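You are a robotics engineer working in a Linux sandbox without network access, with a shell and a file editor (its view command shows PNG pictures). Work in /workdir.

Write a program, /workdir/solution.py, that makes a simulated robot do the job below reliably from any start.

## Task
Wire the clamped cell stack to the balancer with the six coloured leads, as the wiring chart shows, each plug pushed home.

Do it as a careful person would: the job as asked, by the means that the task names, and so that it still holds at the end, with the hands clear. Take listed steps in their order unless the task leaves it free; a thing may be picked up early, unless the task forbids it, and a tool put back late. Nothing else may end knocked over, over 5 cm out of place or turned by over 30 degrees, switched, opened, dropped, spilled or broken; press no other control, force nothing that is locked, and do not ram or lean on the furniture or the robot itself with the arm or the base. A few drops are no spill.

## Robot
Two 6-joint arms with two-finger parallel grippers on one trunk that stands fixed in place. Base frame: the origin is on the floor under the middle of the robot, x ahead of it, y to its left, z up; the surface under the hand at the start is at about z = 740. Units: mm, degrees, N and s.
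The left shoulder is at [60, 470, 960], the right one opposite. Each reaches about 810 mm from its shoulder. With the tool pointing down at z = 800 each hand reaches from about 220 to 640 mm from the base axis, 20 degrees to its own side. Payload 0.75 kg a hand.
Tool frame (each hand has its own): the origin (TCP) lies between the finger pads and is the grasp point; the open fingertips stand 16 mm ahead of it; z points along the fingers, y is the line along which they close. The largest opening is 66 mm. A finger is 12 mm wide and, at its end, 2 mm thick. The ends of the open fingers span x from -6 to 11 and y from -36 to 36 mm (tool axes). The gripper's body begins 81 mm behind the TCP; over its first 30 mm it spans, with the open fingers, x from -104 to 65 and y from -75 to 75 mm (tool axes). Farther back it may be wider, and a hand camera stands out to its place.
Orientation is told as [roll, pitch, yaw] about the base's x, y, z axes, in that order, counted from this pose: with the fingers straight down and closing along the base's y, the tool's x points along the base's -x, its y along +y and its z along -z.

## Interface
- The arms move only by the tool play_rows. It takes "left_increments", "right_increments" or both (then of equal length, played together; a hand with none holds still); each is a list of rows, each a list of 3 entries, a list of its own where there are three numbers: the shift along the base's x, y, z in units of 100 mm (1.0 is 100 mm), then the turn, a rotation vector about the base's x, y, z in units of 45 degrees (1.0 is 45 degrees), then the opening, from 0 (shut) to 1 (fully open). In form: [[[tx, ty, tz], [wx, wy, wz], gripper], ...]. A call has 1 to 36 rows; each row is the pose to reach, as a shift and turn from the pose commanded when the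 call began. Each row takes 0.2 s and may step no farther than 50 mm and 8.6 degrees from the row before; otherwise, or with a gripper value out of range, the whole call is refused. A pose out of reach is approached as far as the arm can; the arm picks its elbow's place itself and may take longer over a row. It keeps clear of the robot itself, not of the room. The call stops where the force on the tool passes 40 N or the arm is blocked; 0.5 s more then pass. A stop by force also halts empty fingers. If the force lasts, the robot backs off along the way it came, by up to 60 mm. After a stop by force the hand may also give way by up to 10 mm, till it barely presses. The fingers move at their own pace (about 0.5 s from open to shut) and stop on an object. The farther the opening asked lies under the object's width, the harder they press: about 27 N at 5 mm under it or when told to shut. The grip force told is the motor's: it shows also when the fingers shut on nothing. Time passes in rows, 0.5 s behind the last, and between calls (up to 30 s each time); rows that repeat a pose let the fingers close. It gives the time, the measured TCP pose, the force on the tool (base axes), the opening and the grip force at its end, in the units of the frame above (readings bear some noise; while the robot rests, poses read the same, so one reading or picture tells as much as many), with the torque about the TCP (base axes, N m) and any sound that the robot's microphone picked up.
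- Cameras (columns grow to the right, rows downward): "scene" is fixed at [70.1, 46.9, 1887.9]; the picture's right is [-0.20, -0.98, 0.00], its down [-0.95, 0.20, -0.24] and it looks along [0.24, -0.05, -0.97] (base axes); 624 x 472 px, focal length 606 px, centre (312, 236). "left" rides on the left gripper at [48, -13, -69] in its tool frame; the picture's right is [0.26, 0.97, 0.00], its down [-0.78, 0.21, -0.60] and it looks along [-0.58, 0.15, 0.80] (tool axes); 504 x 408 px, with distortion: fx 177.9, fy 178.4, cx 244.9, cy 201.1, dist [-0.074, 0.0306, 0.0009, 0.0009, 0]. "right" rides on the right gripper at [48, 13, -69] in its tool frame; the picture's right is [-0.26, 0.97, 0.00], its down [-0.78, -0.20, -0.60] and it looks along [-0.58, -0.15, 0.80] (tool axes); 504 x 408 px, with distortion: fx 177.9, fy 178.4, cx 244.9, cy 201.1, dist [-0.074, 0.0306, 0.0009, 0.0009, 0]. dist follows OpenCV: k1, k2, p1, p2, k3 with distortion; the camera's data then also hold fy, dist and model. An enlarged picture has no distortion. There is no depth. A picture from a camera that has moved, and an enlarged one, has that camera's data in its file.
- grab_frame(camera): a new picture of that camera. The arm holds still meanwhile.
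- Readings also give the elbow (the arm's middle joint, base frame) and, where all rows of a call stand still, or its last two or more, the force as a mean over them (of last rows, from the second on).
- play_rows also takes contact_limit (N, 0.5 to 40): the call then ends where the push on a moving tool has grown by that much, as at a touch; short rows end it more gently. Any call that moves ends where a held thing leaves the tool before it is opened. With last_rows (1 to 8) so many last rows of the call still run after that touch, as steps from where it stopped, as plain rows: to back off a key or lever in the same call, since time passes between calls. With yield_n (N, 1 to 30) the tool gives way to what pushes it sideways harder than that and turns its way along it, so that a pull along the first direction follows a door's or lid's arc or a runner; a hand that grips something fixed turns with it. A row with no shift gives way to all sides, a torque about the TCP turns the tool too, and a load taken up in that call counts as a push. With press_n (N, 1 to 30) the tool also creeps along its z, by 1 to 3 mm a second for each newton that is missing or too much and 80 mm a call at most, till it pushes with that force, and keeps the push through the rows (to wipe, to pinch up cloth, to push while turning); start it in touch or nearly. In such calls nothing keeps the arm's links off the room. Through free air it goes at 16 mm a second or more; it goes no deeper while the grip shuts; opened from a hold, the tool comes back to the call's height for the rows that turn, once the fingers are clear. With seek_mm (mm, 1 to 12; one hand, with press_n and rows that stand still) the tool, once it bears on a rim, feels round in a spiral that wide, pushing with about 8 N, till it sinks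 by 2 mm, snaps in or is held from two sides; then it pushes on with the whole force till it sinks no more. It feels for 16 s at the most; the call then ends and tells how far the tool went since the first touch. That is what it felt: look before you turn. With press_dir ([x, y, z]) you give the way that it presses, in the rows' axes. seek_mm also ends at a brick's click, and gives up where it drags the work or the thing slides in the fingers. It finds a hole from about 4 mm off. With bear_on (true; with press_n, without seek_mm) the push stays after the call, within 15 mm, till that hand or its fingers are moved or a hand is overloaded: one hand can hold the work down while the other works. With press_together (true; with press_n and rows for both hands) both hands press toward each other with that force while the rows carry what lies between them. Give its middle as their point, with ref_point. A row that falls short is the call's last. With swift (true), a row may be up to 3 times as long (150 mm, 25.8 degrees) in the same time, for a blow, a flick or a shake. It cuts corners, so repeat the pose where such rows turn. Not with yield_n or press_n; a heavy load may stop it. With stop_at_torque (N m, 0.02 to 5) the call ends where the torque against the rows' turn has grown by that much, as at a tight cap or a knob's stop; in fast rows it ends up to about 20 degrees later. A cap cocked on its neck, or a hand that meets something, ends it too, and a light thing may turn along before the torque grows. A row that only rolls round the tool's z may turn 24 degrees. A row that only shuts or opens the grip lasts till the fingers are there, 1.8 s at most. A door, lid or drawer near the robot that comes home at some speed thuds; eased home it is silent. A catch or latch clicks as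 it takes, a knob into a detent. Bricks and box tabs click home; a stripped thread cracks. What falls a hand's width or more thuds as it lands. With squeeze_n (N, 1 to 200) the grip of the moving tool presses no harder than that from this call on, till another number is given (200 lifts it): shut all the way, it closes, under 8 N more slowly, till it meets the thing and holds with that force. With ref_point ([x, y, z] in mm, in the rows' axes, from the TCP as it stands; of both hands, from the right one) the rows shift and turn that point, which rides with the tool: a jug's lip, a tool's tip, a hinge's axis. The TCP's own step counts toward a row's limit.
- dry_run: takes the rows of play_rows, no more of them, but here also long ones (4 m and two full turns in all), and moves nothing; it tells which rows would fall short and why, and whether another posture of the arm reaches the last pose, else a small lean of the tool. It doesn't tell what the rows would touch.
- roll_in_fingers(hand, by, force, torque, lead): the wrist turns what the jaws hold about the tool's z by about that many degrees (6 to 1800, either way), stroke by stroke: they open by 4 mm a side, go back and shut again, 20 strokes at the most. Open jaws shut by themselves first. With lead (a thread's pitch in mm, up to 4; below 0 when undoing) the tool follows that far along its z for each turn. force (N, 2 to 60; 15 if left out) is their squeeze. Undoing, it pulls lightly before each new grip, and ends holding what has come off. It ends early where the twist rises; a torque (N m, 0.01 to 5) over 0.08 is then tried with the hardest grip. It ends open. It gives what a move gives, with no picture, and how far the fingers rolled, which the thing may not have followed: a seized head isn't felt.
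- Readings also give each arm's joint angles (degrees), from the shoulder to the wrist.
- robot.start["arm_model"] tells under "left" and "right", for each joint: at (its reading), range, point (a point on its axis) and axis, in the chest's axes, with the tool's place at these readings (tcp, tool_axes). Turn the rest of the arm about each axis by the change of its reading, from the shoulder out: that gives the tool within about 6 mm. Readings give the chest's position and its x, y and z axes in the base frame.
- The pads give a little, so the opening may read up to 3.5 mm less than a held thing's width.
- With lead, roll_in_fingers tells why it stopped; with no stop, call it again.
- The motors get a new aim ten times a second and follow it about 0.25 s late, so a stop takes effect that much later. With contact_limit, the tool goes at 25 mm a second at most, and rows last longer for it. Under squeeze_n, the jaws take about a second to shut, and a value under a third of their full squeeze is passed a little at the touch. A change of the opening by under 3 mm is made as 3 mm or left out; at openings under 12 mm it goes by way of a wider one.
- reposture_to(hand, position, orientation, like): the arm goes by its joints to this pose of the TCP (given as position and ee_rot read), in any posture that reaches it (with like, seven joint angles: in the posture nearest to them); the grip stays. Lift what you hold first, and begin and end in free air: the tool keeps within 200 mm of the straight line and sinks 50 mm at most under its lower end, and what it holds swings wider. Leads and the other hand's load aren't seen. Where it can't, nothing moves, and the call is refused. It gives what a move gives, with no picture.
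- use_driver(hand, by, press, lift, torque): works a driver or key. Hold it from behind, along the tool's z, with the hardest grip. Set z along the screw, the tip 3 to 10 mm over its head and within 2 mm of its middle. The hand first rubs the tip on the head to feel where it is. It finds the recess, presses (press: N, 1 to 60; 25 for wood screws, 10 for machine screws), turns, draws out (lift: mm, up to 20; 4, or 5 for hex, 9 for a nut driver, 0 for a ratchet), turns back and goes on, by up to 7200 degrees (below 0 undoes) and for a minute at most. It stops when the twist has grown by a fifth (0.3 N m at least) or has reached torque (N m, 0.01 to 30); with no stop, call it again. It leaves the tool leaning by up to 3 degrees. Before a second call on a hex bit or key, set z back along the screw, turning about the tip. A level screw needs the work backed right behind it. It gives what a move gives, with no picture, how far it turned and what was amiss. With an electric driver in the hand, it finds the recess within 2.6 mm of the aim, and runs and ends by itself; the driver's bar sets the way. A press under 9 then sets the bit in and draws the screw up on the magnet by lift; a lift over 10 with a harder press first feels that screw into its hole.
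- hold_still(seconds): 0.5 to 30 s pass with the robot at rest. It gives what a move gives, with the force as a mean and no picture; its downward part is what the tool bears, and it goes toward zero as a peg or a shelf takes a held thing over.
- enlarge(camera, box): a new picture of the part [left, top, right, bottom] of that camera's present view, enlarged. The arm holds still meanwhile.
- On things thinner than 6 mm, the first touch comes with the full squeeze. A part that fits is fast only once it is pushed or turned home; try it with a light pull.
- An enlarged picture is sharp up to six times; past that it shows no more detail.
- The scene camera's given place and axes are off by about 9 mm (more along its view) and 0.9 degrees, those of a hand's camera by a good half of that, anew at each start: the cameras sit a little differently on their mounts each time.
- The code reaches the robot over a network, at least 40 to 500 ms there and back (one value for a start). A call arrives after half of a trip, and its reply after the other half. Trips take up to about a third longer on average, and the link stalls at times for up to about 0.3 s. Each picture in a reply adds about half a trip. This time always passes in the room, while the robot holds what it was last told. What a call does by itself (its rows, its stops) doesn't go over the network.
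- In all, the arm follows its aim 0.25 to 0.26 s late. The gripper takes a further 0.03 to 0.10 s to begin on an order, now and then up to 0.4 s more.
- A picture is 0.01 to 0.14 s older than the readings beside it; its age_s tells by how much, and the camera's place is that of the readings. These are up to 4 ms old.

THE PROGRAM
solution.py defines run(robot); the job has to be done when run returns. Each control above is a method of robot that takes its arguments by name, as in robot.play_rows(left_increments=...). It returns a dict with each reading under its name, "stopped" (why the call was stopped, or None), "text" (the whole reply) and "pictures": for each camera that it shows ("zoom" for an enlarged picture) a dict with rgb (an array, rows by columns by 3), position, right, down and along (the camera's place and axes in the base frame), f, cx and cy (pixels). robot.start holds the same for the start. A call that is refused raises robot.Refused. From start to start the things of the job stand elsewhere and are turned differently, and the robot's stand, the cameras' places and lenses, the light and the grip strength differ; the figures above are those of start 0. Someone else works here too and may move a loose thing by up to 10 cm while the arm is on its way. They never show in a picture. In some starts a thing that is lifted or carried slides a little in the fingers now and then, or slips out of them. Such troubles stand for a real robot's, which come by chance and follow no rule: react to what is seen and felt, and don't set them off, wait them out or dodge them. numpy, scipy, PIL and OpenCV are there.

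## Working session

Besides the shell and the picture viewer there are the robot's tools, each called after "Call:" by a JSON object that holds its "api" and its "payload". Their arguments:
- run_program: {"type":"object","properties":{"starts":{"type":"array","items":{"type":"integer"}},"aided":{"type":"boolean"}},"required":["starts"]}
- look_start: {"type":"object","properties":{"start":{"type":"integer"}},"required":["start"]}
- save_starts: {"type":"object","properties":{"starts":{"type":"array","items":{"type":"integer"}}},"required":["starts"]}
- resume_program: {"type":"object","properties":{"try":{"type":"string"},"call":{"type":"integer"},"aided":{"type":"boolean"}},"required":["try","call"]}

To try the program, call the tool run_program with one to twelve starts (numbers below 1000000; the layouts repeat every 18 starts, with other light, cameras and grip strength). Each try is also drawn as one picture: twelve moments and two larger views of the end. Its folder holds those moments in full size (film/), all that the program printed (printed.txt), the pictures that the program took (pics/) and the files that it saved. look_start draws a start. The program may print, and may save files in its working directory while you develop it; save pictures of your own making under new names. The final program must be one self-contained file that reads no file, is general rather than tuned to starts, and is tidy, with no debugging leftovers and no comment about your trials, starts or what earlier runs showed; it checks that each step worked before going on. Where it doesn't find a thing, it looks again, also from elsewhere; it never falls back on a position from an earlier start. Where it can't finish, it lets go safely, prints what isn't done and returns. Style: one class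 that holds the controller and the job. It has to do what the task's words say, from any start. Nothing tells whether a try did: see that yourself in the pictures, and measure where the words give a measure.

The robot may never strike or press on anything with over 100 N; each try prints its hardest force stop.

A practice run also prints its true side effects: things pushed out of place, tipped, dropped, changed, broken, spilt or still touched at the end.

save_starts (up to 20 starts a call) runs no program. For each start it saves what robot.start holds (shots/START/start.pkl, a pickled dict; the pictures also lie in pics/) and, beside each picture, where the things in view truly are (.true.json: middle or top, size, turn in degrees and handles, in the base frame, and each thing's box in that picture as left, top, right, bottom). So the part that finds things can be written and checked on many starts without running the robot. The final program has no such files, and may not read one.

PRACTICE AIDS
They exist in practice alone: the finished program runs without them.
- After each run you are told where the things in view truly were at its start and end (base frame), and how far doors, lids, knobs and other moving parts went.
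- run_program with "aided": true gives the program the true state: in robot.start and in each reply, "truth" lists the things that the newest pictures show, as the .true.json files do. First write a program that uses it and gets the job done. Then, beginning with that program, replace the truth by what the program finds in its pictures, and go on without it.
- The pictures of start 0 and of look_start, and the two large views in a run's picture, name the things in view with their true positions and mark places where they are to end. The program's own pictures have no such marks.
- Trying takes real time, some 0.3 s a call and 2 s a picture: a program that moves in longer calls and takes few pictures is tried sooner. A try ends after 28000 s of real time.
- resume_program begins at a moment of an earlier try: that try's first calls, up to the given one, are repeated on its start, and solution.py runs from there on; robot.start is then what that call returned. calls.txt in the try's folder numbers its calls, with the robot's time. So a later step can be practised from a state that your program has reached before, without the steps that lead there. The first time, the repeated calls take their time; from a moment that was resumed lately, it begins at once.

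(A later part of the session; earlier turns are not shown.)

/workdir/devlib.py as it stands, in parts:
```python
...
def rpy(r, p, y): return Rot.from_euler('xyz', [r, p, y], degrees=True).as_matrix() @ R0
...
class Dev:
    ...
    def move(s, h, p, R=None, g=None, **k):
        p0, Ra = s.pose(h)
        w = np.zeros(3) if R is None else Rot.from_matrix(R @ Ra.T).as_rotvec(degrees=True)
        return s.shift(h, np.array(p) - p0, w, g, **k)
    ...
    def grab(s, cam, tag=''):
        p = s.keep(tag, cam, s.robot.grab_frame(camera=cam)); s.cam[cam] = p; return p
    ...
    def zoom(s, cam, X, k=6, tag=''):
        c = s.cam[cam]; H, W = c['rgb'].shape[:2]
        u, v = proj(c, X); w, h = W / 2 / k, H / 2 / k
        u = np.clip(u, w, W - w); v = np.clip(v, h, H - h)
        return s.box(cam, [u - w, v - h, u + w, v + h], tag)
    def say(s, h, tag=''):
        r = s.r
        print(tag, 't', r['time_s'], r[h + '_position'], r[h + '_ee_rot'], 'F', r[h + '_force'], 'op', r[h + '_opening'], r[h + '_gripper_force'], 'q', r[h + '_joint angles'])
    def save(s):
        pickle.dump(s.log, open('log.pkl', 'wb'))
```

View /workdir/tmp/a.png

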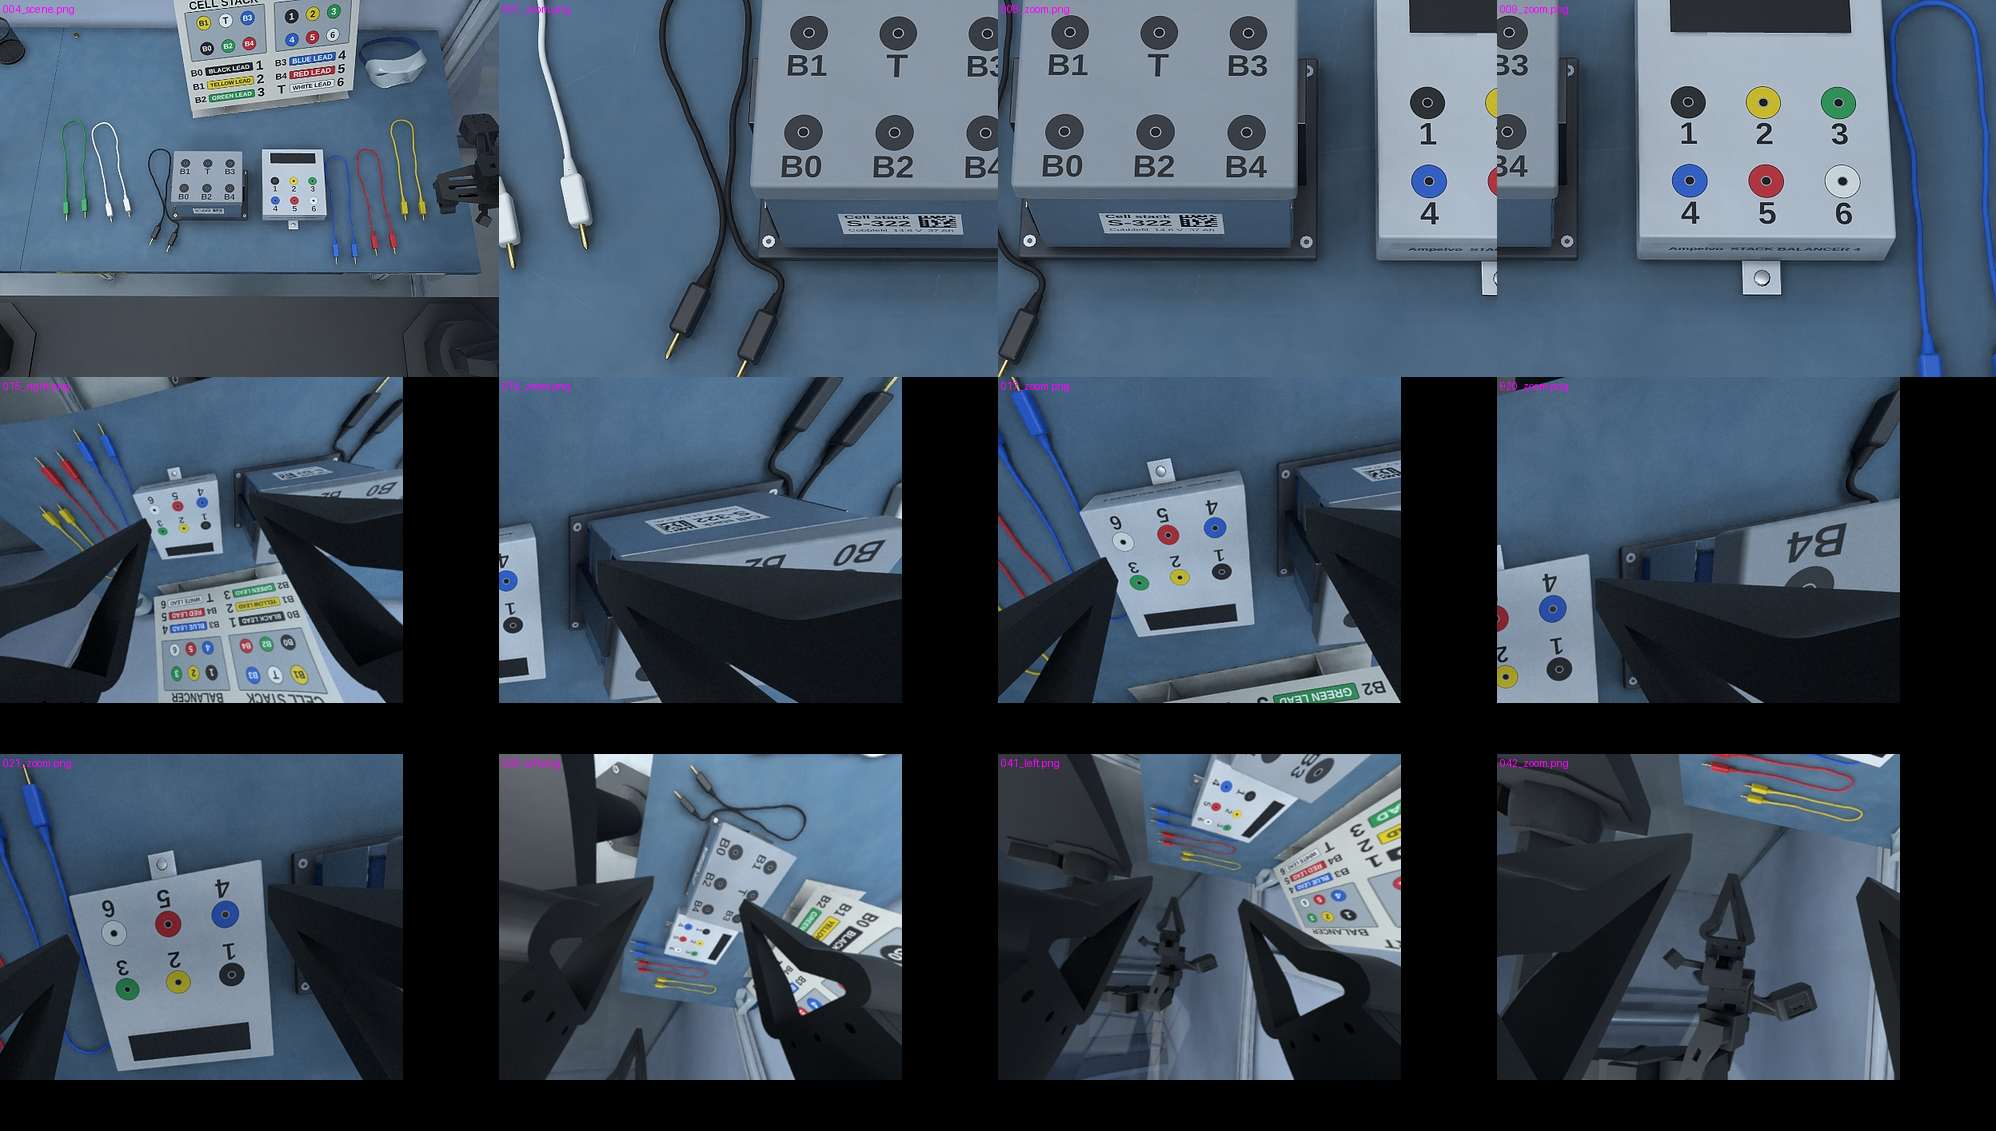

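```bash
cd /workdir; cat > m1.py <<'EOF'
from devlib import *
import sys
log = pickle.load(open('runs/004_start8/log.pkl','rb'))
# holes: small dark blob with a bright ring
def holes(im):
    g = im.astype(np.float32).mean(2)
    out=[]
    lab = cv2.GaussianBlur(im,(0,0),0.7)
    e = cv2.Canny(lab, 40, 90)
    cs,_ = cv2.findContours(e, cv2.RETR_LIST, cv2.CHAIN_APPROX_NONE)
    for c in cs:
        if len(c)<45: continue
        (x,y),(a,b),t = cv2.fitEllipse(c)
        if min(a,b)<14 or max(a,b)>110: continue
        p=(c[:,0]-[x,y])@np.array([[np.cos(np.radians(t)),-np.sin(np.radians(t))],[np.sin(np.radians(t)),np.cos(np.radians(t))]])
        r=np.hypot(p[:,0]/a*2,p[:,1]/b*2)
        if np.std(r)*a/2<0.6 and len(c)>1.2*(a+b): out.append((x,y,a,b))
    res=[]
    for o in sorted(out,key=lambda o:-o[2]):
        if all(np.hypot(o[0]-q[0],o[1]-q[1])>8 for q in res): res.append(o)
    return res
def ray(p,uv):
    d=p['along']+p['right']*(uv[0]-p['cx'])/p['f']+p['down']*(uv[1]-p['cy'])/p['f']; return d
for i,p in enumerate(log):
    if p['tag']=='sc':
        for h in holes(p['rgb']):
            d=ray(p,h)
            print(i,np.array(h),[ (p['position']+d*(z-p['position'][2])/d[2]) for z in (746,776,846)])
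EOF
python3 m1.py
```

```text
3 [494.17 165.83  44.76  48.41] [array([449.11,  58.93, 746.  ]), array([437.31,  55.97, 776.  ]), array([409.77,  49.08, 846.  ])]
3 [608.07 166.38  44.7   48.15] [array([448.96,   3.  , 746.  ]), array([437.17,   1.61, 776.  ]), array([409.64,  -1.64, 846.  ])]
3 [380.24 165.28  44.58  48.67] [array([449.26, 114.88, 746.  ]), array([437.46, 110.36, 776.  ]), array([409.91,  99.82, 846.  ])]
3 [498.77  41.44  43.04  47.28] [array([516.14,  59.01, 746.  ]), array([502.47,  56.05, 776.  ]), array([470.56,  49.15, 846.  ])]
3 [610.36  41.96  42.72  47.24] [array([516.  ,   3.05, 746.  ]), array([502.33,   1.66, 776.  ]), array([470.43,  -1.6 , 846.  ])]
3 [387.3   40.82  42.71  47.52] [array([516.34, 114.91, 746.  ]), array([502.66, 110.39, 776.  ]), array([470.74,  99.85, 846.  ])]
3 [392.52 207.87  20.02  28.93] [array([426.97, 107.7 , 746.  ]), array([415.78, 103.38, 776.  ]), array([389.69,  93.31, 846.  ])]
3 [336.59 301.78  14.95  15.76] [array([378.79, 132.07, 746.  ]), array([368.95, 127.07, 776.  ]), array([345.99, 115.42, 846.  ])]
4 [310.37 165.57  44.96  48.16] [array([448.97,   3.05, 746.  ]), array([437.17,   1.66, 776.  ]), array([409.64,  -1.6 , 846.  ])]
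4 [ 82.7  164.49  44.65  48.59] [array([449.26, 114.84, 746.  ]), array([437.45, 110.33, 776.  ]), array([409.91,  99.79, 846.  ])]
4 [196.62 165.03  44.57  48.46] [array([449.11,  58.9 , 746.  ]), array([437.31,  55.95, 776.  ]), array([409.77,  49.05, 846.  ])]
4 [312.63  41.27  43.    47.32] [array([515.93,   3.12, 746.  ]), array([502.26,   1.72, 776.  ]), array([470.37,  -1.54, 846.  ])]
4 [201.26  40.62  42.93  47.34] [array([516.15,  58.97, 746.  ]), array([502.48,  56.01, 776.  ]), array([470.57,  49.11, 846.  ])]
4 [89.66 40.08 42.71 47.62] [array([516.31, 114.93, 746.  ]), array([502.63, 110.41, 776.  ]), array([470.71,  99.87, 846.  ])]
4 [538.62 226.65  42.45  45.18] [array([ 417.35, -108.44,  746.  ]), array([ 406.44, -106.72,  776.  ]), array([ 380.97, -102.72,  846.  ])]
4 [536.68 128.38  40.78  44.16] [array([ 468.99, -108.39,  746.  ]), array([ 456.63, -106.67,  776.  ]), array([ 427.8 , -102.66,  846.  ])]
4 [ 94.89 207.1   20.47  28.69] [array([426.95, 107.71, 746.  ]), array([415.76, 103.4 , 776.  ]), array([389.67,  93.32, 846.  ])]
4 [385.14 302.52  15.36  15.68] [array([378.43, -34.1 , 746.  ]), array([368.6 , -34.46, 776.  ]), array([345.67, -35.29, 846.  ])]
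4 [ 39.14 300.88  14.54  16.06] [array([378.84, 132.  , 746.  ]), array([369.  , 127.01, 776.  ]), array([346.04, 115.35, 846.  ])]
5 [ 12.33 164.77  44.65  47.99] [array([448.97,   3.07, 746.  ]), array([437.17,   1.67, 776.  ]), array([409.64,  -1.58, 846.  ])]
5 [14.66 40.4  42.91 46.99] [array([515.97,   3.11, 746.  ]), array([502.3 ,   1.71, 776.  ]), array([470.41,  -1.55, 846.  ])]
5 [240.62 225.87  42.25  45.36] [array([ 417.34, -108.44,  746.  ]), array([ 406.43, -106.72,  776.  ]), array([ 380.96, -102.71,  846.  ])]
5 [336.13 226.23  42.15  45.  ] [array([ 417.27, -154.85,  746.  ]), array([ 406.36, -151.84,  776.  ]), array([ 380.89, -144.8 ,  846.  ])]
5 [332.66 127.97  41.46  44.85] [array([ 468.9, -154.8,  746. ]), array([ 456.54, -151.79,  776.  ]), array([ 427.72, -144.76,  846.  ])]
5 [426.52 128.51  40.86  44.95] [array([ 468.72, -201.16,  746.  ]), array([ 456.37, -196.85,  776.  ]), array([ 427.56, -186.8 ,  846.  ])]
5 [238.72 127.55  40.78  44.26] [array([ 469.  , -108.41,  746.  ]), array([ 456.65, -106.69,  776.  ]), array([ 427.81, -102.68,  846.  ])]
5 [431.61 226.63  38.72  42.24] [array([ 417.18, -201.23,  746.  ]), array([ 406.27, -196.92,  776.  ]), array([ 380.81, -186.87,  846.  ])]
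5 [330.91 347.6   21.15  21.53] [array([ 355.76, -150.37,  746.  ]), array([ 346.56, -147.48,  776.  ]), array([ 325.11, -140.74,  846.  ])]
5 [ 87.24 301.64  14.85  15.91] [array([378.47, -34.15, 746.  ]), array([368.64, -34.5 , 776.  ]), array([345.7 , -35.34, 846.  ])]
6 [ 38.12 225.49  42.25  45.01] [array([ 417.24, -154.84,  746.  ]), array([ 406.33, -151.83,  776.  ]), array([ 380.86, -144.8 ,  846.  ])]
6 [ 34.64 127.24  41.41  44.79] [array([ 468.86, -154.79,  746.  ]), array([ 456.51, -151.78,  776.  ]), array([ 427.68, -144.75,  846.  ])]
6 [128.53 127.66  40.88  44.9 ] [array([ 468.75, -201.16,  746.  ]), array([ 456.4 , -196.85,  776.  ]), array([ 427.58, -186.81,  846.  ])]
6 [133.71 225.93  38.9   42.19] [array([ 417.13, -201.28,  746.  ]), array([ 406.22, -196.97,  776.  ]), array([ 380.77, -186.91,  846.  ])]
6 [ 32.94 346.84  20.98  21.33] [array([ 355.74, -150.39,  746.  ]), array([ 346.55, -147.5 ,  776.  ]), array([ 325.09, -140.76,  846.  ])]
```

```bash
cd /workdir; cat >> devlib.py <<'EOF'

SIDE = {'left': 1.0, 'right': -1.0}
def rz(a): c, s = np.cos(a), np.sin(a); return np.array([[c, -s, 0], [s, c, 0], [0, 0, 1]])
def ry(a): c, s = np.cos(a), np.sin(a); return np.array([[c, 0, s], [0, 1, 0], [-s, 0, c]])
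LIM = np.array([[-175, 175], [-104, 70], [2, 178], [-175, 175], [-105, 126], [-175, 175]], float)
def fk(h, q, frames=False):
    s = SIDE[h]; q = np.radians(q)
    sh = np.array([60, 470 * s, 960.]); A = rz(-s * q[0]); B = A @ ry(q[1])
    el = sh + B @ [60, 0, 300]; C = B @ ry(q[2]); wr = el + C @ [0, 0, 300]
    D = C @ rz(-s * q[3]); E = D @ ry(q[4]); F = E @ rz(-s * q[5])
    p = wr + F @ [0, 0, 199.7]
    if frames: return p, F, [(sh, -s * A[:, 2]), (sh, B[:, 1]), (el, C[:, 1]), (wr, -s * D[:, 2]), (wr, E[:, 1]), (wr, -s * F[:, 2])]
    return p, F
def ik(h, p, R, near=None):
    s = SIDE[h]; w = np.asarray(p) - R[:, 2] * 199.7 - [60, 470 * s, 960]
    az = np.arctan2(w[1], w[0]); r = np.hypot(w[0], w[1]); D = np.hypot(r, w[2]); L1 = np.hypot(60, 300); o = np.arctan2(60, 300)
    c = (D * D - L1 * L1 - 300 ** 2) / (2 * L1 * 300)
    if abs(c) > 1: return None
    e = np.arccos(c); q2 = np.arctan2(r, w[2]) - np.arctan2(300 * np.sin(e), L1 + 300 * np.cos(e)) - o; q3 = e + o
    M = (rz(az) @ ry(q2 + q3)).T @ R
    out = []
    for sg in (1, -1):
        b = sg * np.arccos(np.clip(M[2, 2], -1, 1)); a = np.arctan2(sg * M[1, 2], sg * M[0, 2]); g = np.arctan2(sg * M[2, 1], -sg * M[2, 0])
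        out.append(np.degrees([-s * az, q2, q3, -s * a, b, -s * g]))
    if near is None: return out[0]
    return min(out, key=lambda q: np.abs(q - near).sum())
def q6(r, h): return np.delete(np.array(r[h + '_joint angles'], float), 2)
def margin(q): return -99 if q is None else np.minimum(q - LIM[:, 0], LIM[:, 1] - q).min()
CAMP = {'left': np.array([48, -13, -69.]), 'right': np.array([48, 13, -69.])}
EOF
python3 -c "
from devlib import *
for s in (0,3,7):
  d=pickle.load(open(f'shots/{s}/start.pkl','rb'))
  for h in ('left','right'):
    p,R=fk(h,q6(d,h)); Rr=rpy(*d[h+'_ee_rot']); print(p-d[h+'_position'],Rot.from_matrix(R@Rr.T).as_rotvec(degrees=True), ik(h,d[h+'_position'],Rr)-q6(d,h))
log=pickle.load(open('runs/004_start8/log.pkl','rb'))
for l in log[8::3]:
  d=l['read']
  for h in ('left','right'):
    p,R=fk(h,q6(d,h)); Rr=rpy(*d[h+'_ee_rot']); print(p-d[h+'_position'],Rot.from_matrix(R@Rr.T).as_rotvec(degrees=True), ik(h,d[h+'_position'],Rr)-q6(d,h))
"
cat > e2.py <<'EOF'
def run(robot):
    d = Dev(robot)
    rng = np.random.default_rng(1)
    d.move('left', [300, 430, 1050], g=0); d.move('right', [300, -430, 1050], g=0)
    d.grab('scene')
    for y in (280, 40, -140, -350):
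        d.zoom('scene', [420, y, 780], 4, 'sc')
    for h in ('right', 'left'):
        X = np.array([430, -150, 780.]) if h == 'right' else np.array([440, 50, 860.])
        n = 0
        while n < 30:
            R = rpy(rng.uniform(-15, 15), rng.uniform(-30, 35), rng.uniform(-50, 50) - 30 * SIDE[h])
            look = R @ np.array([-.35, 0.1 * SIDE[h], .93])
            p = X - look * rng.uniform(170, 300) - R @ CAMP[h]
            q = ik(h, p, R)
            if margin(q) < 8 or q[2] < 35 or p[2] < 910 or p[0] > 480 or q[4] < 20: continue
            n += 1
            d.move(h, p, R); d.say(h)
            d.grab(h); d.zoom(h, X, 2.2, 'cal')
        d.move(h, [300, 430 * SIDE[h], 1050], rpy(0, 0, 0))
    d.save()
EOF
cat devlib.py e2.py > solution.py
```

```text
[ 0.31 -0.59 -0.14] [ 0.    0.03 -0.09] [-0.01 -0.14  0.17 -0.02 -0.05  0.08]
[ 0.18  0.33 -0.03] [0.05 0.03 0.09] [ 0.02 -0.07  0.1  -0.06 -0.01  0.11]
[ 0.63 -0.55  0.41] [ 0.01  0.04 -0.09] [ 0.01 -0.19  0.32 -0.02 -0.17  0.1 ]
[ 0.12 -0.06 -0.55] [-0.12  0.16 -0.  ] [ 0.04 -0.15  0.1  -0.05 -0.15  0.03]
[ 0.32 -0.32 -0.54] [-0.03  0.1   0.  ] [ 0.05 -0.14  0.13 -0.1  -0.03  0.04]
[0.15 0.05 0.15] [0.06 0.09 0.01] [ 0.05 -0.08  0.12 -0.08 -0.11  0.05]
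[ 0.39 -0.19  0.22] [ 0.04 -0.01  0.  ] [-0.06 -0.07  0.1   0.04 -0.02 -0.06]
[0.07 0.78 0.1 ] [0.1  0.02 0.09] [-0.02 -0.08  0.14 -0.08  0.    0.08]
[ 0.23 -0.22 -0.2 ] [0.05 0.09 0.  ] [-0.07 -0.11  0.05  0.04 -0.03 -0.08]
[ 0.39  0.26 -0.1 ] [ 0.1  -0.01  0.06] [ 0.02 -0.07  0.1  -0.04  0.02  0.1 ]
[ 0.43 -0.32 -0.1 ] [ 0.05  0.09 -0.1 ] [-0.09 -0.15  0.11  0.04 -0.05  0.01]
[0.13 0.69 0.19] [ 0.04 -0.04  0.07] [-0.04 -0.06  0.11  0.01  0.01  0.02]
[ 0.37 -0.2   0.32] [ 0.03 -0.01 -0.1 ] [-0.06 -0.07  0.12  0.04 -0.04  0.04]
[ 0.51 -0.1  -0.43] [-0.06  0.03  0.07] [ 0.03 -0.12  0.09  0.05 -0.02  0.08]
[0.54 0.22 0.42] [ 0.03 -0.01  0.  ] [ 0.04 -0.09  0.15  0.04 -0.06  0.04]
[ 0.48 -0.03 -0.21] [-0.05  0.04 -0.  ] [ 0.03 -0.71  1.34 -0.03 -0.7  -0.05]
[ 0.03 -0.77  0.07] [-0.02 -0.08 -0.15] [-0.07 -0.12  0.22  0.06 -0.04  0.08]
[ 0.24  0.42 -0.33] [0.02 0.14 0.06] [ 0.03 -0.16  0.13 -0.1  -0.07  0.11]
```

Call:
{"api": "run_program", "payload": {"starts": [8,3], "aided": true}}

```text
start 8: the program ran to its end; ended at 196 s after 189 calls; force stops 0; side effects: none; picture: runs/005_start8/film.png
truly, at the start (base frame, mm): green lead middle [541.0, 384.0, 743.0]; green plug middle [397.0, 382.0, 746.0], turned -80.0 degrees; green plug middle [404.0, 339.0, 746.0], turned -80.0 degrees; white lead middle [536.0, 297.0, 743.0]; white plug middle [393.0, 278.0, 746.0], turned -74.0 degrees; white plug middle [405.0, 236.0, 746.0], turned -74.0 degrees; black lead middle [460.0, 155.0, 743.0]; black plug middle [337.0, 163.0, 746.0], turned -112.0 degrees; black plug middle [321.0, 122.0, 746.0], turned -112.0 degrees; blue lead middle [438.0, -282.0, 743.0]; blue plug middle [295.0, -262.0, 746.0], turned -89.0 degrees; blue plug middle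 [295.0, -306.0, 746.0], turned -89.0 degrees; red lead middle [460.0, -365.0, 743.0]; red plug middle [315.0, -355.0, 746.0], turned -85.0 degrees; red plug middle [319.0, -399.0, 746.0], turned -85.0 degrees; yellow lead middle [545.0, -458.0, 743.0]
truly, at the end (base frame, mm): green lead middle [541.0, 384.0, 743.0]; green plug middle [397.0, 382.0, 746.0], turned -80.0 degrees; green plug middle [404.0, 339.0, 746.0], turned -80.0 degrees; white lead middle [536.0, 297.0, 743.0]; white plug middle [393.0, 278.0, 746.0], turned -74.0 degrees; white plug middle [405.0, 236.0, 746.0], turned -74.0 degrees; black lead middle [460.0, 155.0, 743.0]; black plug middle [337.0, 163.0, 746.0], turned -112.0 degrees; black plug middle [321.0, 122.0, 746.0], turned -112.0 degrees; blue lead middle [438.0, -282.0, 743.0]; blue plug middle [295.0, -262.0, 746.0], turned -89.0 degrees; blue plug middle [295.0, -306.0, 746.0], turned -89.0 degrees; red lead middle [460.0, -365.0, 743.0]; red plug middle [315.0, -355.0, 746.0], turned -85.0 degrees; red plug middle [319.0, -399.0, 746.0], turned -85.0 degrees; yellow lead middle [545.0, -458.0, 743.0]
4.5] F [0.7, 1.0, -4.7] op 0.0 25.7 q [54.6, 7.2, 0.0, 88.9, -8.9, 67.5, -6.3]
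 t 138.0 [366.8, 80.0, 1065.3] [7.4, -5.4, -51.2] F [-6.3, 10.5, -4.5] op 0.0 26.0 q [54.9, 25.8, 0.0, 53.0, -7.8, 96.3, 2.8]
 t 140.6 [349.3, 78.3, 969.3] [12.4, -22.6, -42.3] F [5.3, -9.4, 0.7] op 0.0 25.2 q [61.2, 15.5, 0.0, 90.7, -22.3, 58.3, 30.5]
 t 143.5 [406.3, 47.6, 951.4] [11.2, -3.7, -53.3] F [-9.5, 12.7, -2.9] op 0.0 26.2 q [54.8, 38.4, 0.0, 53.7, -11.4, 84.6, 2.5]
 t 146.9 [343.5, 6.1, 998.4] [12.7, -21.5, -1.9] F [-6.1, 16.4, -5.1] op 0.0 26.3 q [67.4, 44.0, 0.0, 37.3, -25.0, 100.9, 63.5]
 t 150.7 [380.7, 157.0, 996.7] [-4.3, -27.5, -61.9] F [6.4, -6.1, 0.5] op 0.0 26.3 q [37.8, 3.7, 0.0, 102.1, 18.9, 52.0, -34.0]
 t 152.9 [415.0, 130.1, 1030.8] [-12.5, -10.4, -54.3] F [-8.0, 6.1, -3.7] op 0.0 26.2 q [37.7, 22.0, 0.0, 66.7, 15.0, 85.2, -18.2]
 t 155.6 [383.9, 99.8, 962.2] [-3.7, -23.1, -43.4] F [7.4, -8.4, 0.0] op 0.0 25.9 q [48.1, 13.4, 0.0, 94.5, 2.4, 48.9, 2.7]
 t 158.6 [378.8, 36.6, 1007.7] [7.4, -10.3, -11.2] F [-6.9, 14.3, -5.0] op 0.0 25.0 q [58.3, 38.9, 0.0, 42.2, -12.6, 97.3, 45.9]
 t 161.2 [395.8, 47.4, 1009.4] [0.8, -1.5, -19.6] F [-11.4, 13.8, -6.8] op 0.0 26.7 q [52.1, 41.6, 0.0, 36.0, -1.5, 101.6, 32.1]
 t 164.0 [329.0, 113.5, 1020.8] [6.0, -20.9, -46.9] F [5.2, -7.9, 2.2] op 0.0 25.5 q [57.3, 4.6, 0.0, 94.5, -10.9, 61.8, 15.0]
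 t 167.4 [322.5, 45.4, 1010.1] [-6.5, -25.1, 9.7] F [-3.5, 9.2, -2.8] op 0.0 25.7 q [67.1, 19.0, 0.0, 77.6, -23.8, 72.0, 80.5]
 t 171.3 [420.4, 87.1, 950.2] [-6.3, -15.2, -61.0] F [-9.2, 7.4, -1.1] op 0.0 25.8 q [42.7, 26.7, 0.0, 74.7, 11.7, 66.6, -22.7]
 t 173.8 [431.6, 174.6, 1002.9] [-13.1, -25.5, -70.7] F [9.9, -6.2, 0.5] op 0.0 25.8 q [27.5, 16.2, 0.0, 84.0, 28.3, 72.4, -53.2]
 t 177.2 [348.7, 84.3, 995.7] [2.1, -21.7, -29.2] F [-5.3, 8.2, -2.4] op 0.0 25.9 q [58.2, 12.8, 0.0, 88.4, -13.8, 61.4, 34.1]
 t 179.3 [345.9, 96.8, 1021.2] [0.3, -15.4, -36.1] F [-0.4, -0.8, -5.1] op 0.0 25.8 q [54.7, 12.1, 0.0, 83.0, -5.4, 70.4, 19.8]
 t 182.2 [377.0, 44.1, 983.9] [0.0, -19.8, 2.0] F [-5.8, 12.0, -3.2] op 0.0 25.4 q [59.8, 28.7, 0.0, 65.5, -17.8, 76.8, 64.4]
 t 185.4 [378.5, 72.2, 976.0] [5.0, -15.0, -44.6] F [5.9, -8.1, -0.5] op 0.0 26.5 q [54.2, 21.4, 0.0, 78.0, -8.0, 66.8, 12.5]
 t 188.5 [300.4, 70.7, 1018.0] [-6.9, -28.3, -3.6] F [4.6, -8.6, 0.8] op 0.0 25.9 q [68.1, 8.5, 0.0, 92.2, -24.8, 62.2, 71.1]
 t 191.6 [406.2, 93.9, 951.0] [-9.5, -19.2, -44.1] F [-7.1, 7.3, -1.6] op 0.0 26.0 q [43.6, 19.8, 0.0, 86.6, 11.8, 55.1, -7.3]

start 3: the program ran to its end; ended at 132 s after 189 calls; force stops 0; side effects: none; picture: runs/005_start3/film.png
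truly, at the start (base frame, mm): green lead middle [455.0, 419.0, 743.0]; green plug middle [312.0, 440.0, 746.0], turned -90.0 degrees; green plug middle [312.0, 396.0, 746.0], turned -90.0 degrees; white lead middle [550.0, 364.0, 743.0]; white plug middle [415.0, 312.0, 746.0], turned -60.0 degrees; white plug middle [437.0, 273.0, 746.0], turned -60.0 degrees; black lead middle [453.0, 209.0, 743.0]; black plug middle [323.0, 204.0, 746.0], turned -97.0 degrees; black plug middle [318.0, 161.0, 746.0], turned -97.0 degrees; blue lead middle [522.0, -249.0, 743.0]; blue plug middle [379.0, -225.0, 746.0], turned -91.0 degrees; blue plug middle [378.0, -269.0, 746.0], turned -91.0 degrees; red lead middle [508.0, -346.0, 743.0]; red plug middle [368.0, -310.0, 746.0], turned -96.0 degrees; red plug middle [364.0, -354.0, 746.0], turned -96.0 degrees; yellow lead middle [449.0, -452.0, 743.0]
truly, at the end (base frame, mm): white lead middle [550.0, 364.0, 743.0]; white plug middle [415.0, 312.0, 746.0], turned -60.0 degrees; white plug middle [437.0, 273.0, 746.0], turned -60.0 degrees; black lead middle [453.0, 209.0, 743.0]; black plug middle [323.0, 204.0, 746.0], turned -97.0 degrees; black plug middle [318.0, 161.0, 746.0], turned -97.0 degrees; blue lead middle [522.0, -249.0, 743.0]; blue plug middle [379.0, -225.0, 746.0], turned -91.0 degrees; blue plug middle [378.0, -269.0, 746.0], turned -91.0 degrees; red lead middle [508.0, -346.0, 743.0]; red plug middle [368.0, -310.0, 746.0], turned -96.0 degrees; red plug middle [364.0, -354.0, 746.0], turned -96.0 degrees; yellow lead middle [449.0, -452.0, 743.0]; yellow plug middle [312.0, -404.0, 746.0], turned -101.0 degrees; yellow plug middle [304.0, -447.0, 746.0], turned -101.0 degrees
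-64.2] F [1.4, 0.3, -4.4] op 0.0 26.3 q [54.5, 7.2, 0.0, 89.1, -9.1, 67.3, -6.0]
 t 93.2 [364.9, 80.7, 1067.3] [7.3, -5.6, -51.2] F [-5.9, 9.5, -3.8] op 0.0 25.5 q [55.0, 25.3, 0.0, 53.4, -7.7, 96.2, 2.9]
 t 94.8 [348.2, 74.7, 967.7] [12.3, -22.5, -42.3] F [6.0, -8.4, -1.3] op 0.0 25.9 q [61.5, 16.1, 0.0, 90.1, -22.3, 58.5, 30.9]
 t 96.3 [411.2, 52.3, 953.4] [11.8, -3.9, -53.4] F [-7.5, 10.8, -2.3] op 0.0 26.1 q [54.2, 38.0, 0.0, 54.1, -11.9, 84.3, 2.0]
 t 98.7 [341.7, 4.0, 998.7] [12.5, -21.2, -1.9] F [-6.5, 14.6, -3.7] op 0.0 25.9 q [67.5, 44.4, 0.0, 36.4, -24.7, 101.3, 63.5]
 t 101.4 [379.1, 158.6, 995.0] [-4.6, -27.2, -61.3] F [6.5, -5.9, 0.4] op 0.0 25.7 q [37.7, 3.5, 0.0, 102.7, 19.0, 51.9, -33.6]
 t 102.7 [415.4, 127.7, 1031.0] [-12.8, -10.8, -54.8] F [-7.7, 5.5, -3.2] op 0.0 25.7 q [37.8, 22.2, 0.0, 66.4, 15.4, 85.0, -18.8]
 t 104.3 [385.2, 102.7, 960.5] [-3.6, -23.3, -43.2] F [7.8, -7.9, -0.7] op 0.0 25.7 q [47.7, 13.2, 0.0, 95.3, 2.4, 48.2, 2.5]
 t 106.3 [375.9, 33.4, 1009.3] [7.5, -10.1, -11.5] F [-7.3, 12.6, -5.2] op 0.0 25.5 q [58.7, 39.6, 0.0, 40.6, -12.6, 98.3, 45.9]
 t 107.8 [397.4, 49.2, 1008.6] [1.2, -1.5, -18.8] F [-10.0, 13.5, -6.1] op 0.0 25.9 q [51.9, 41.7, 0.0, 36.0, -1.8, 101.7, 32.8]
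 t 109.7 [330.9, 114.0, 1022.6] [6.0, -20.8, -47.6] F [6.0, -7.0, 1.0] op 0.0 25.7 q [56.8, 4.6, 0.0, 94.3, -10.4, 61.9, 13.6]
 t 112.0 [320.4, 43.0, 1010.0] [-6.8, -24.9, 10.0] F [-3.2, 9.5, -1.8] op 0.0 26.1 q [67.4, 19.2, 0.0, 77.2, -23.6, 72.1, 80.8]
 t 114.9 [421.7, 87.4, 950.0] [-6.1, -15.7, -61.4] F [-8.2, 7.1, -1.6] op 0.0 25.6 q [42.5, 26.6, 0.0, 74.9, 11.9, 66.0, -23.4]
 t 116.4 [430.3, 175.1, 1003.7] [-13.5, -25.0, -70.2] F [7.8, -4.6, 0.0] op 0.0 26.1 q [27.6, 16.2, 0.0, 83.8, 28.0, 72.9, -52.3]
 t 118.9 [349.3, 84.1, 995.8] [2.1, -21.8, -29.3] F [-5.0, 7.9, -2.2] op 0.0 25.7 q [58.2, 12.9, 0.0, 88.3, -13.9, 61.3, 34.0]
 t 120.0 [347.0, 96.5, 1020.8] [0.5, -15.5, -36.2] F [-0.1, -0.7, -3.8] op 0.0 25.7 q [54.7, 12.3, 0.0, 82.9, -5.7, 70.4, 19.7]
 t 121.9 [376.7, 43.2, 985.0] [0.1, -19.6, 1.6] F [-6.3, 9.9, -2.7] op 0.0 25.9 q [59.8, 28.9, 0.0, 65.0, -17.6, 77.1, 64.0]
 t 124.1 [378.2, 75.6, 974.0] [4.8, -15.0, -44.2] F [6.4, -10.4, 0.6] op 0.0 25.5 q [54.0, 20.9, 0.0, 79.2, -7.9, 66.1, 12.7]
 t 126.0 [298.2, 68.4, 1018.7] [-6.6, -28.7, -3.6] F [4.0, -9.6, 1.6] op 0.0 26.1 q [68.8, 8.8, 0.0, 91.6, -25.6, 62.8, 71.9]
 t 128.1 [409.4, 95.8, 952.4] [-9.4, -19.0, -44.0] F [-6.6, 5.9, -1.5] op 0.0 26.1 q [43.2, 20.1, 0.0, 85.9, 11.7, 55.8, -7.4]
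```

```bash
cd /workdir; cat > vis0.py <<'EOF'
from devlib import *
from scipy import ndimage as ndi
from scipy.optimize import least_squares
def T_(R, p):
    T = np.eye(4); T[:3, :3] = R; T[:3, 3] = p; return T
def inv(T): return T_(T[:3, :3].T, -T[:3, :3].T @ T[:3, 3])
def ap(T, X): return np.asarray(X, float) @ T[:3, :3].T + T[:3, 3]
def ex(v): return T_(Rot.from_rotvec(v[:3]).as_matrix(), v[3:6])
class View:
    def __init__(s, p):
        s.rgb = p['rgb']; s.f = p['f']; s.c = np.array([p['cx'], p['cy']]) - 0.5
        s.T = T_(Rot.from_matrix(np.c_[p['right'], p['down'], p['along']]).as_matrix(), p['position'])
        s.img = s.rgb.astype(np.float32)
    def px(s, Xc): return s.c + s.f * Xc[..., :2] / np.maximum(Xc[..., 2:], 1)
    def sample(s, Xc):
        uv = s.px(Xc).astype(np.float32)
        return cv2.remap(s.img, uv[..., 0], uv[..., 1], cv2.INTER_LINEAR, borderMode=cv2.BORDER_REPLICATE)
    def ray(s, uv): return np.concatenate([(np.asarray(uv) - s.c) / s.f, np.ones(np.shape(uv)[:-1] + (1,))], -1)
PITCH = {'stack': (60., 50.), 'bal': (50., 45.)}
def pattern(b):
    dx, dy = PITCH[b]; return np.array([[sx * dx / 2, sy * dy, 0] for sx in (1, -1) for sy in (1, 0, -1)])
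RD = 10.6
def ring_map(patch, res):
    p = cv2.GaussianBlur(patch, (0, 0), 0.8)
    gx = cv2.Sobel(p, cv2.CV_32F, 1, 0) / 8; gy = cv2.Sobel(p, cv2.CV_32F, 0, 1) / 8
    a = (gx * gx - gy * gy).sum(2); b = (2 * gx * gy).sum(2); n = (gx * gx + gy * gy).sum(2) + 40
    k = int(RD / res) + 4; y, x = np.mgrid[-k:k + 1, -k:k + 1]; r = np.hypot(x, y) + 1e-6
    w = np.exp(-0.5 * ((r - RD / res) / 1.0) ** 2); w /= w.sum()
    return cv2.filter2D(a / n, -1, (w * (x * x - y * y) / r / r).astype(np.float32)) + cv2.filter2D(b / n, -1, (w * 2 * x * y / r / r).astype(np.float32))
def coarse(v, T, b, span=50):
    P = pattern(b); hx, hy = int(P[0, 0] + span + 15), int(P[0, 1] + span + 15)
    X, Y = np.mgrid[-hx:hx + 1, -hy:hy + 1]
    S = ring_map(v.sample(ap(T, np.stack([X, Y, 0 * X], -1))), 1.0)
    D = ndi.maximum_filter(S, 7); best = (-1,)
    for sc in (0.92, 0.96, 1, 1.04, 1.08):
        for a in np.radians(np.arange(-9, 10, 3)):
            Q = np.round(sc * P @ rz(a).T).astype(int)
            tot = sum(np.roll(D, (-q[0], -q[1]), (0, 1)) for q in Q)[hx - span:hx + span + 1, hy - span:hy + span + 1]
            i, j = np.unravel_index(tot.argmax(), tot.shape)
            if tot[i, j] > best[0]: best = (tot[i, j], Q[:, :2] + [i - span + hx, j - span + hy])
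    uv, ok = [], []
    for i, j in best[1]:
        i0, j0 = max(i - 5, 0), max(j - 5, 0); w = S[i0:i + 6, j0:j + 6]
        if w.size == 0: uv.append([0, 0]); ok.append(False); continue
        a, c = np.unravel_index(w.argmax(), w.shape)
        uv.append(v.px(ap(T, [i0 + a - hx, j0 + c - hy, 0]))); ok.append(w.max() > 0.3)
    return np.array(uv), np.array(ok), best[0]
ANG = np.linspace(0, 2 * np.pi, 60, endpoint=False); DIR = np.c_[np.cos(ANG), np.sin(ANG), 0 * ANG]
def disc(v, T, c, reach=2.5):
    rr = np.arange(RD - reach - 1, RD + reach + 1.01, 0.1)
    Xc = ap(T, c + DIR[:, None] * rr[None, :, None]); uv = v.px(Xc); H, W = v.rgb.shape[:2]
    inside = ((uv > 1) & (uv < [W - 2, H - 2])).all((1, 2))
    g = ndi.gaussian_filter1d(v.sample(Xc).sum(2), 2.5, axis=1, order=1)[:, 8:-8]; rr = rr[8:-8]
    k = g.argmax(1); r = rr[k]; good = inside & (g.max(1) > 4) & (k > 0) & (k < len(rr) - 1)
    if good.sum() < 20: return None
    A = np.c_[DIR[:, :2], np.ones(60)]; w = good * 1.0
    for sg in (1.5, 0.8, 0.5, 0.3, 0.25, 0.25):
        x = np.linalg.solve((A.T * w) @ A + np.diag([1e-3, 1e-3, 1]), (A.T * w) @ (r - RD)); e = r - RD - A @ x
        w = good * np.exp(-0.5 * (e / sg) ** 2)
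    if w.sum() < 24: return None
    return v.px(ap(T, c + [x[0], x[1], 0])), w.sum() / 60, RD + x[2]
def pnp(v, T, X, uv, prior=(0.1, 30), sig=0.3):
    f = lambda x: np.r_[((v.px(ap(ex(x) @ T, X)) - uv) / sig).ravel(), x[:3] / prior[0], x[3:] / prior[1]]
    r = least_squares(f, np.zeros(6), loss='soft_l1', x_scale=[.01] * 3 + [1] * 3)
    return ex(r.x) @ T, np.sqrt(np.mean((r.fun[:-6] * sig) ** 2))
def locate(v, T, b, span=50):
    P = pattern(b); uv, ok, sc = coarse(v, T, b, span)
    if ok.sum() < 4: return None
    T, e = pnp(v, T, P[ok], uv[ok], sig=1.5)
    for it in range(3):
        m = [disc(v, T, c, 2.5 if it == 0 else 1.5) for c in P]; ok = np.array([x is not None for x in m])
        if ok.sum() < 4: return None
        uv = np.array([x[0] for x in m if x is not None]); T, e = pnp(v, T, P[ok], uv)
    return T, P[ok], uv, e, np.mean([x[2] for x in m if x is not None])
EOF
cat > m2.py <<'EOF'
from vis0 import *
out={}
for st in (8,3):
    log = pickle.load(open(f'runs/005_start{st}/log.pkl','rb'))
    G={'stack':np.array([440,50,860.]),'bal':np.array([430,-150,780.])}
    res=[]
    for i,p in enumerate(log):
        if p['tag'] not in('cal','sc'): continue
        v=View(p)
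        for b in G:
            T=inv(v.T)@T_(np.eye(3),G[b])
            uv=v.px(T[:3,3])
            if not(0<uv[0]<v.rgb.shape[1] and 0<uv[1]<v.rgb.shape[0]): continue
            r=locate(v,T,b,60)
            if r is None: print(st,i,p['cam'],b,'none'); continue
            W=v.T@r[0]
            if i<30 or i>110 or r[3]>.3: print(st,i,p['cam'],b,len(r[1]),'%.2f %.2f'%r[3:],W[:3,3],Rot.from_matrix(W[:3,:3]).as_rotvec(degrees=True))
            res.append((i,p['cam'],b,r,v.T,v.f,v.c,p['read']))
    out[st]=res
pickle.dump(out,open('tmp/cal.pkl','wb'))
EOF
time python3 m2.py
```

```text
8 2 scene stack 6 0.01 10.53 [434.52  47.61 858.85] [0.55 0.01 0.07]
8 3 scene bal 6 0.02 10.59 [ 429.9  -151.7   779.39] [ 0.62 -0.02  0.08]
8 6 right bal 5 0.02 10.62 [ 423.52 -173.06  787.45] [ 1.03  1.64 -5.4 ]
8 8 right bal 5 0.02 10.66 [ 419.87 -170.97  785.93] [ 1.36  2.62 -5.11]
8 10 right bal 5 0.03 10.64 [ 421.23 -167.37  790.89] [ 0.61  2.44 -4.86]
8 12 right bal 6 0.03 10.62 [ 419.18 -169.71  784.92] [ 1.61  2.55 -5.27]
8 14 right bal 6 0.04 10.64 [ 418.82 -167.03  789.34] [ 0.62  1.07 -4.39]
8 16 right bal 5 0.02 10.63 [ 424.21 -170.43  789.84] [ 0.64  1.97 -5.07]
8 18 right bal 5 0.02 10.64 [ 421.15 -171.28  787.17] [ 1.06  1.78 -5.34]
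8 20 right bal 6 0.02 10.63 [ 417.38 -170.32  783.79] [ 1.33  1.6  -5.24]
8 22 right bal 6 0.02 10.65 [ 415.55 -168.2   784.71] [ 1.07  1.45 -4.86]
8 24 right bal 6 0.05 10.64 [ 417.27 -171.79  784.12] [ 1.37  2.07 -5.14]
8 26 right bal 5 0.02 10.64 [ 419.94 -169.36  787.12] [ 1.15  2.27 -5.27]
8 28 right bal 6 0.03 10.63 [ 417.47 -166.32  787.63] [ 1.25  2.42 -4.96]
8 48 right stack none
8 58 right stack none
8 64 right stack none
8 72 left bal none
8 78 left bal none
8 82 left bal none
8 84 left bal none
8 86 left bal none
8 88 left bal none
8 92 left bal none
8 96 left bal none
8 98 left bal none
8 100 left bal none
8 110 left bal none
8 112 left stack 4 0.01 10.38 [448.9   24.24 869.55] [-2.89  2.39  5.15]
8 112 left bal none
8 114 left stack 6 0.02 10.42 [437.92  31.07 859.62] [-4.45  2.41  4.61]
8 114 left bal none
8 116 left stack 4 0.01 10.42 [438.08  29.57 860.38] [-4.07  2.26  4.68]
8 116 left bal 5 0.01 10.51 [ 446.87 -175.06  797.8 ] [-3.99  2.24  4.76]
8 118 left stack 6 0.02 10.46 [435.18  31.74 856.87] [-4.31  1.68  4.3 ]
8 120 left stack 4 0.01 10.46 [438.81  30.07 859.85] [-4.15  2.1   4.82]
8 120 left bal 5 0.04 10.53 [ 448.5  -175.15  797.27] [-4.23  2.1   4.84]
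8 122 left stack 6 0.03 10.38 [433.49  33.51 854.39] [-4.57  2.77  4.23]
8 122 left bal none
8 124 left stack 4 0.01 10.47 [443.41  29.84 863.72] [-3.67  2.42  5.35]
8 124 left bal none
3 2 scene stack 5 0.02 10.50 [434.59  85.26 869.71] [ 0.17 -0.19  0.18]
3 3 scene bal 6 0.02 10.61 [ 430.78 -114.76  791.95] [ 0.19 -0.22  0.19]
3 6 right bal 4 0.00 10.62 [ 438.03 -111.64  784.82] [-0.36 -0.14  0.43]
3 8 right bal 6 0.03 10.63 [ 439.3  -114.13  785.76] [-0.22 -0.45  0.4 ]
3 10 right bal 6 0.02 10.62 [ 439.77 -113.88  783.81] [-0.14 -0.28  0.27]
3 12 right bal 6 0.02 10.62 [ 439.57 -116.79  785.49] [-0.2  -0.52  0.43]
3 14 right bal 6 0.02 10.63 [ 440.28 -114.89  783.53] [-0.1  -0.43  0.33]
3 16 right bal 4 0.01 10.62 [ 437.52 -111.42  784.21] [-0.34 -0.02  0.33]
3 18 right bal 6 0.02 10.60 [ 438.67 -112.57  784.96] [-0.23 -0.3   0.44]
3 20 right bal 6 0.03 10.62 [ 439.73 -115.47  785.77] [-0.23 -0.46  0.52]
3 22 right bal 6 0.02 10.64 [ 440.3  -116.4   785.67] [-0.19 -0.53  0.45]
3 24 right bal 6 0.03 10.63 [ 439.91 -114.75  785.72] [-0.12 -0.47  0.47]
3 26 right bal 6 0.02 10.61 [ 439.54 -115.41  785.39] [-0.16 -0.4   0.41]
3 28 right bal 6 0.02 10.63 [ 439.95 -116.99  784.41] [-0.18 -0.56  0.33]
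3 48 right stack none
3 58 right stack none
3 64 right stack none
3 78 left bal none
3 84 left bal none
3 96 left bal none
3 110 left bal none
3 112 left stack 6 0.02 10.28 [437.11  66.87 867.26] [-2.51  1.94  2.58]
3 112 left bal none
3 114 left stack 6 0.02 10.30 [441.35  77.95 853.26] [-2.21  1.94  2.58]
3 114 left bal 5 0.02 10.36 [ 443.02 -125.11  784.1 ] [-2.25  1.84  2.55]
3 116 left stack 6 0.02 10.28 [439.07  74.92 853.47] [-2.21  1.97  2.39]
3 116 left bal 4 0.03 10.13 [ 439.9  -127.74  784.57] [-2.14  2.04  2.39]
3 118 left stack 6 0.02 10.32 [443.6   83.32 851.97] [-2.02  1.65  2.25]
3 120 left stack 6 0.02 10.34 [439.25  75.53 853.06] [-2.2   1.87  2.59]
3 120 left bal 5 0.04 10.37 [ 440.82 -127.38  784.18] [-2.24  1.94  2.56]
3 122 left stack 6 0.02 10.22 [442.55  84.94 851.2 ] [-1.92  1.99  2.4 ]
3 122 left bal 5 0.05 10.40 [ 443.7  -117.69  780.84] [-1.91  1.83  2.43]
3 124 left stack 5 0.01 10.40 [441.26  73.09 858.87] [-2.37  1.99  2.92]
3 124 left bal 5 0.05 10.42 [ 444.16 -130.11  790.18] [-2.57  1.9   2.93]
real	0m6.122s
user	0m6.051s
sys	0m0.200s
```

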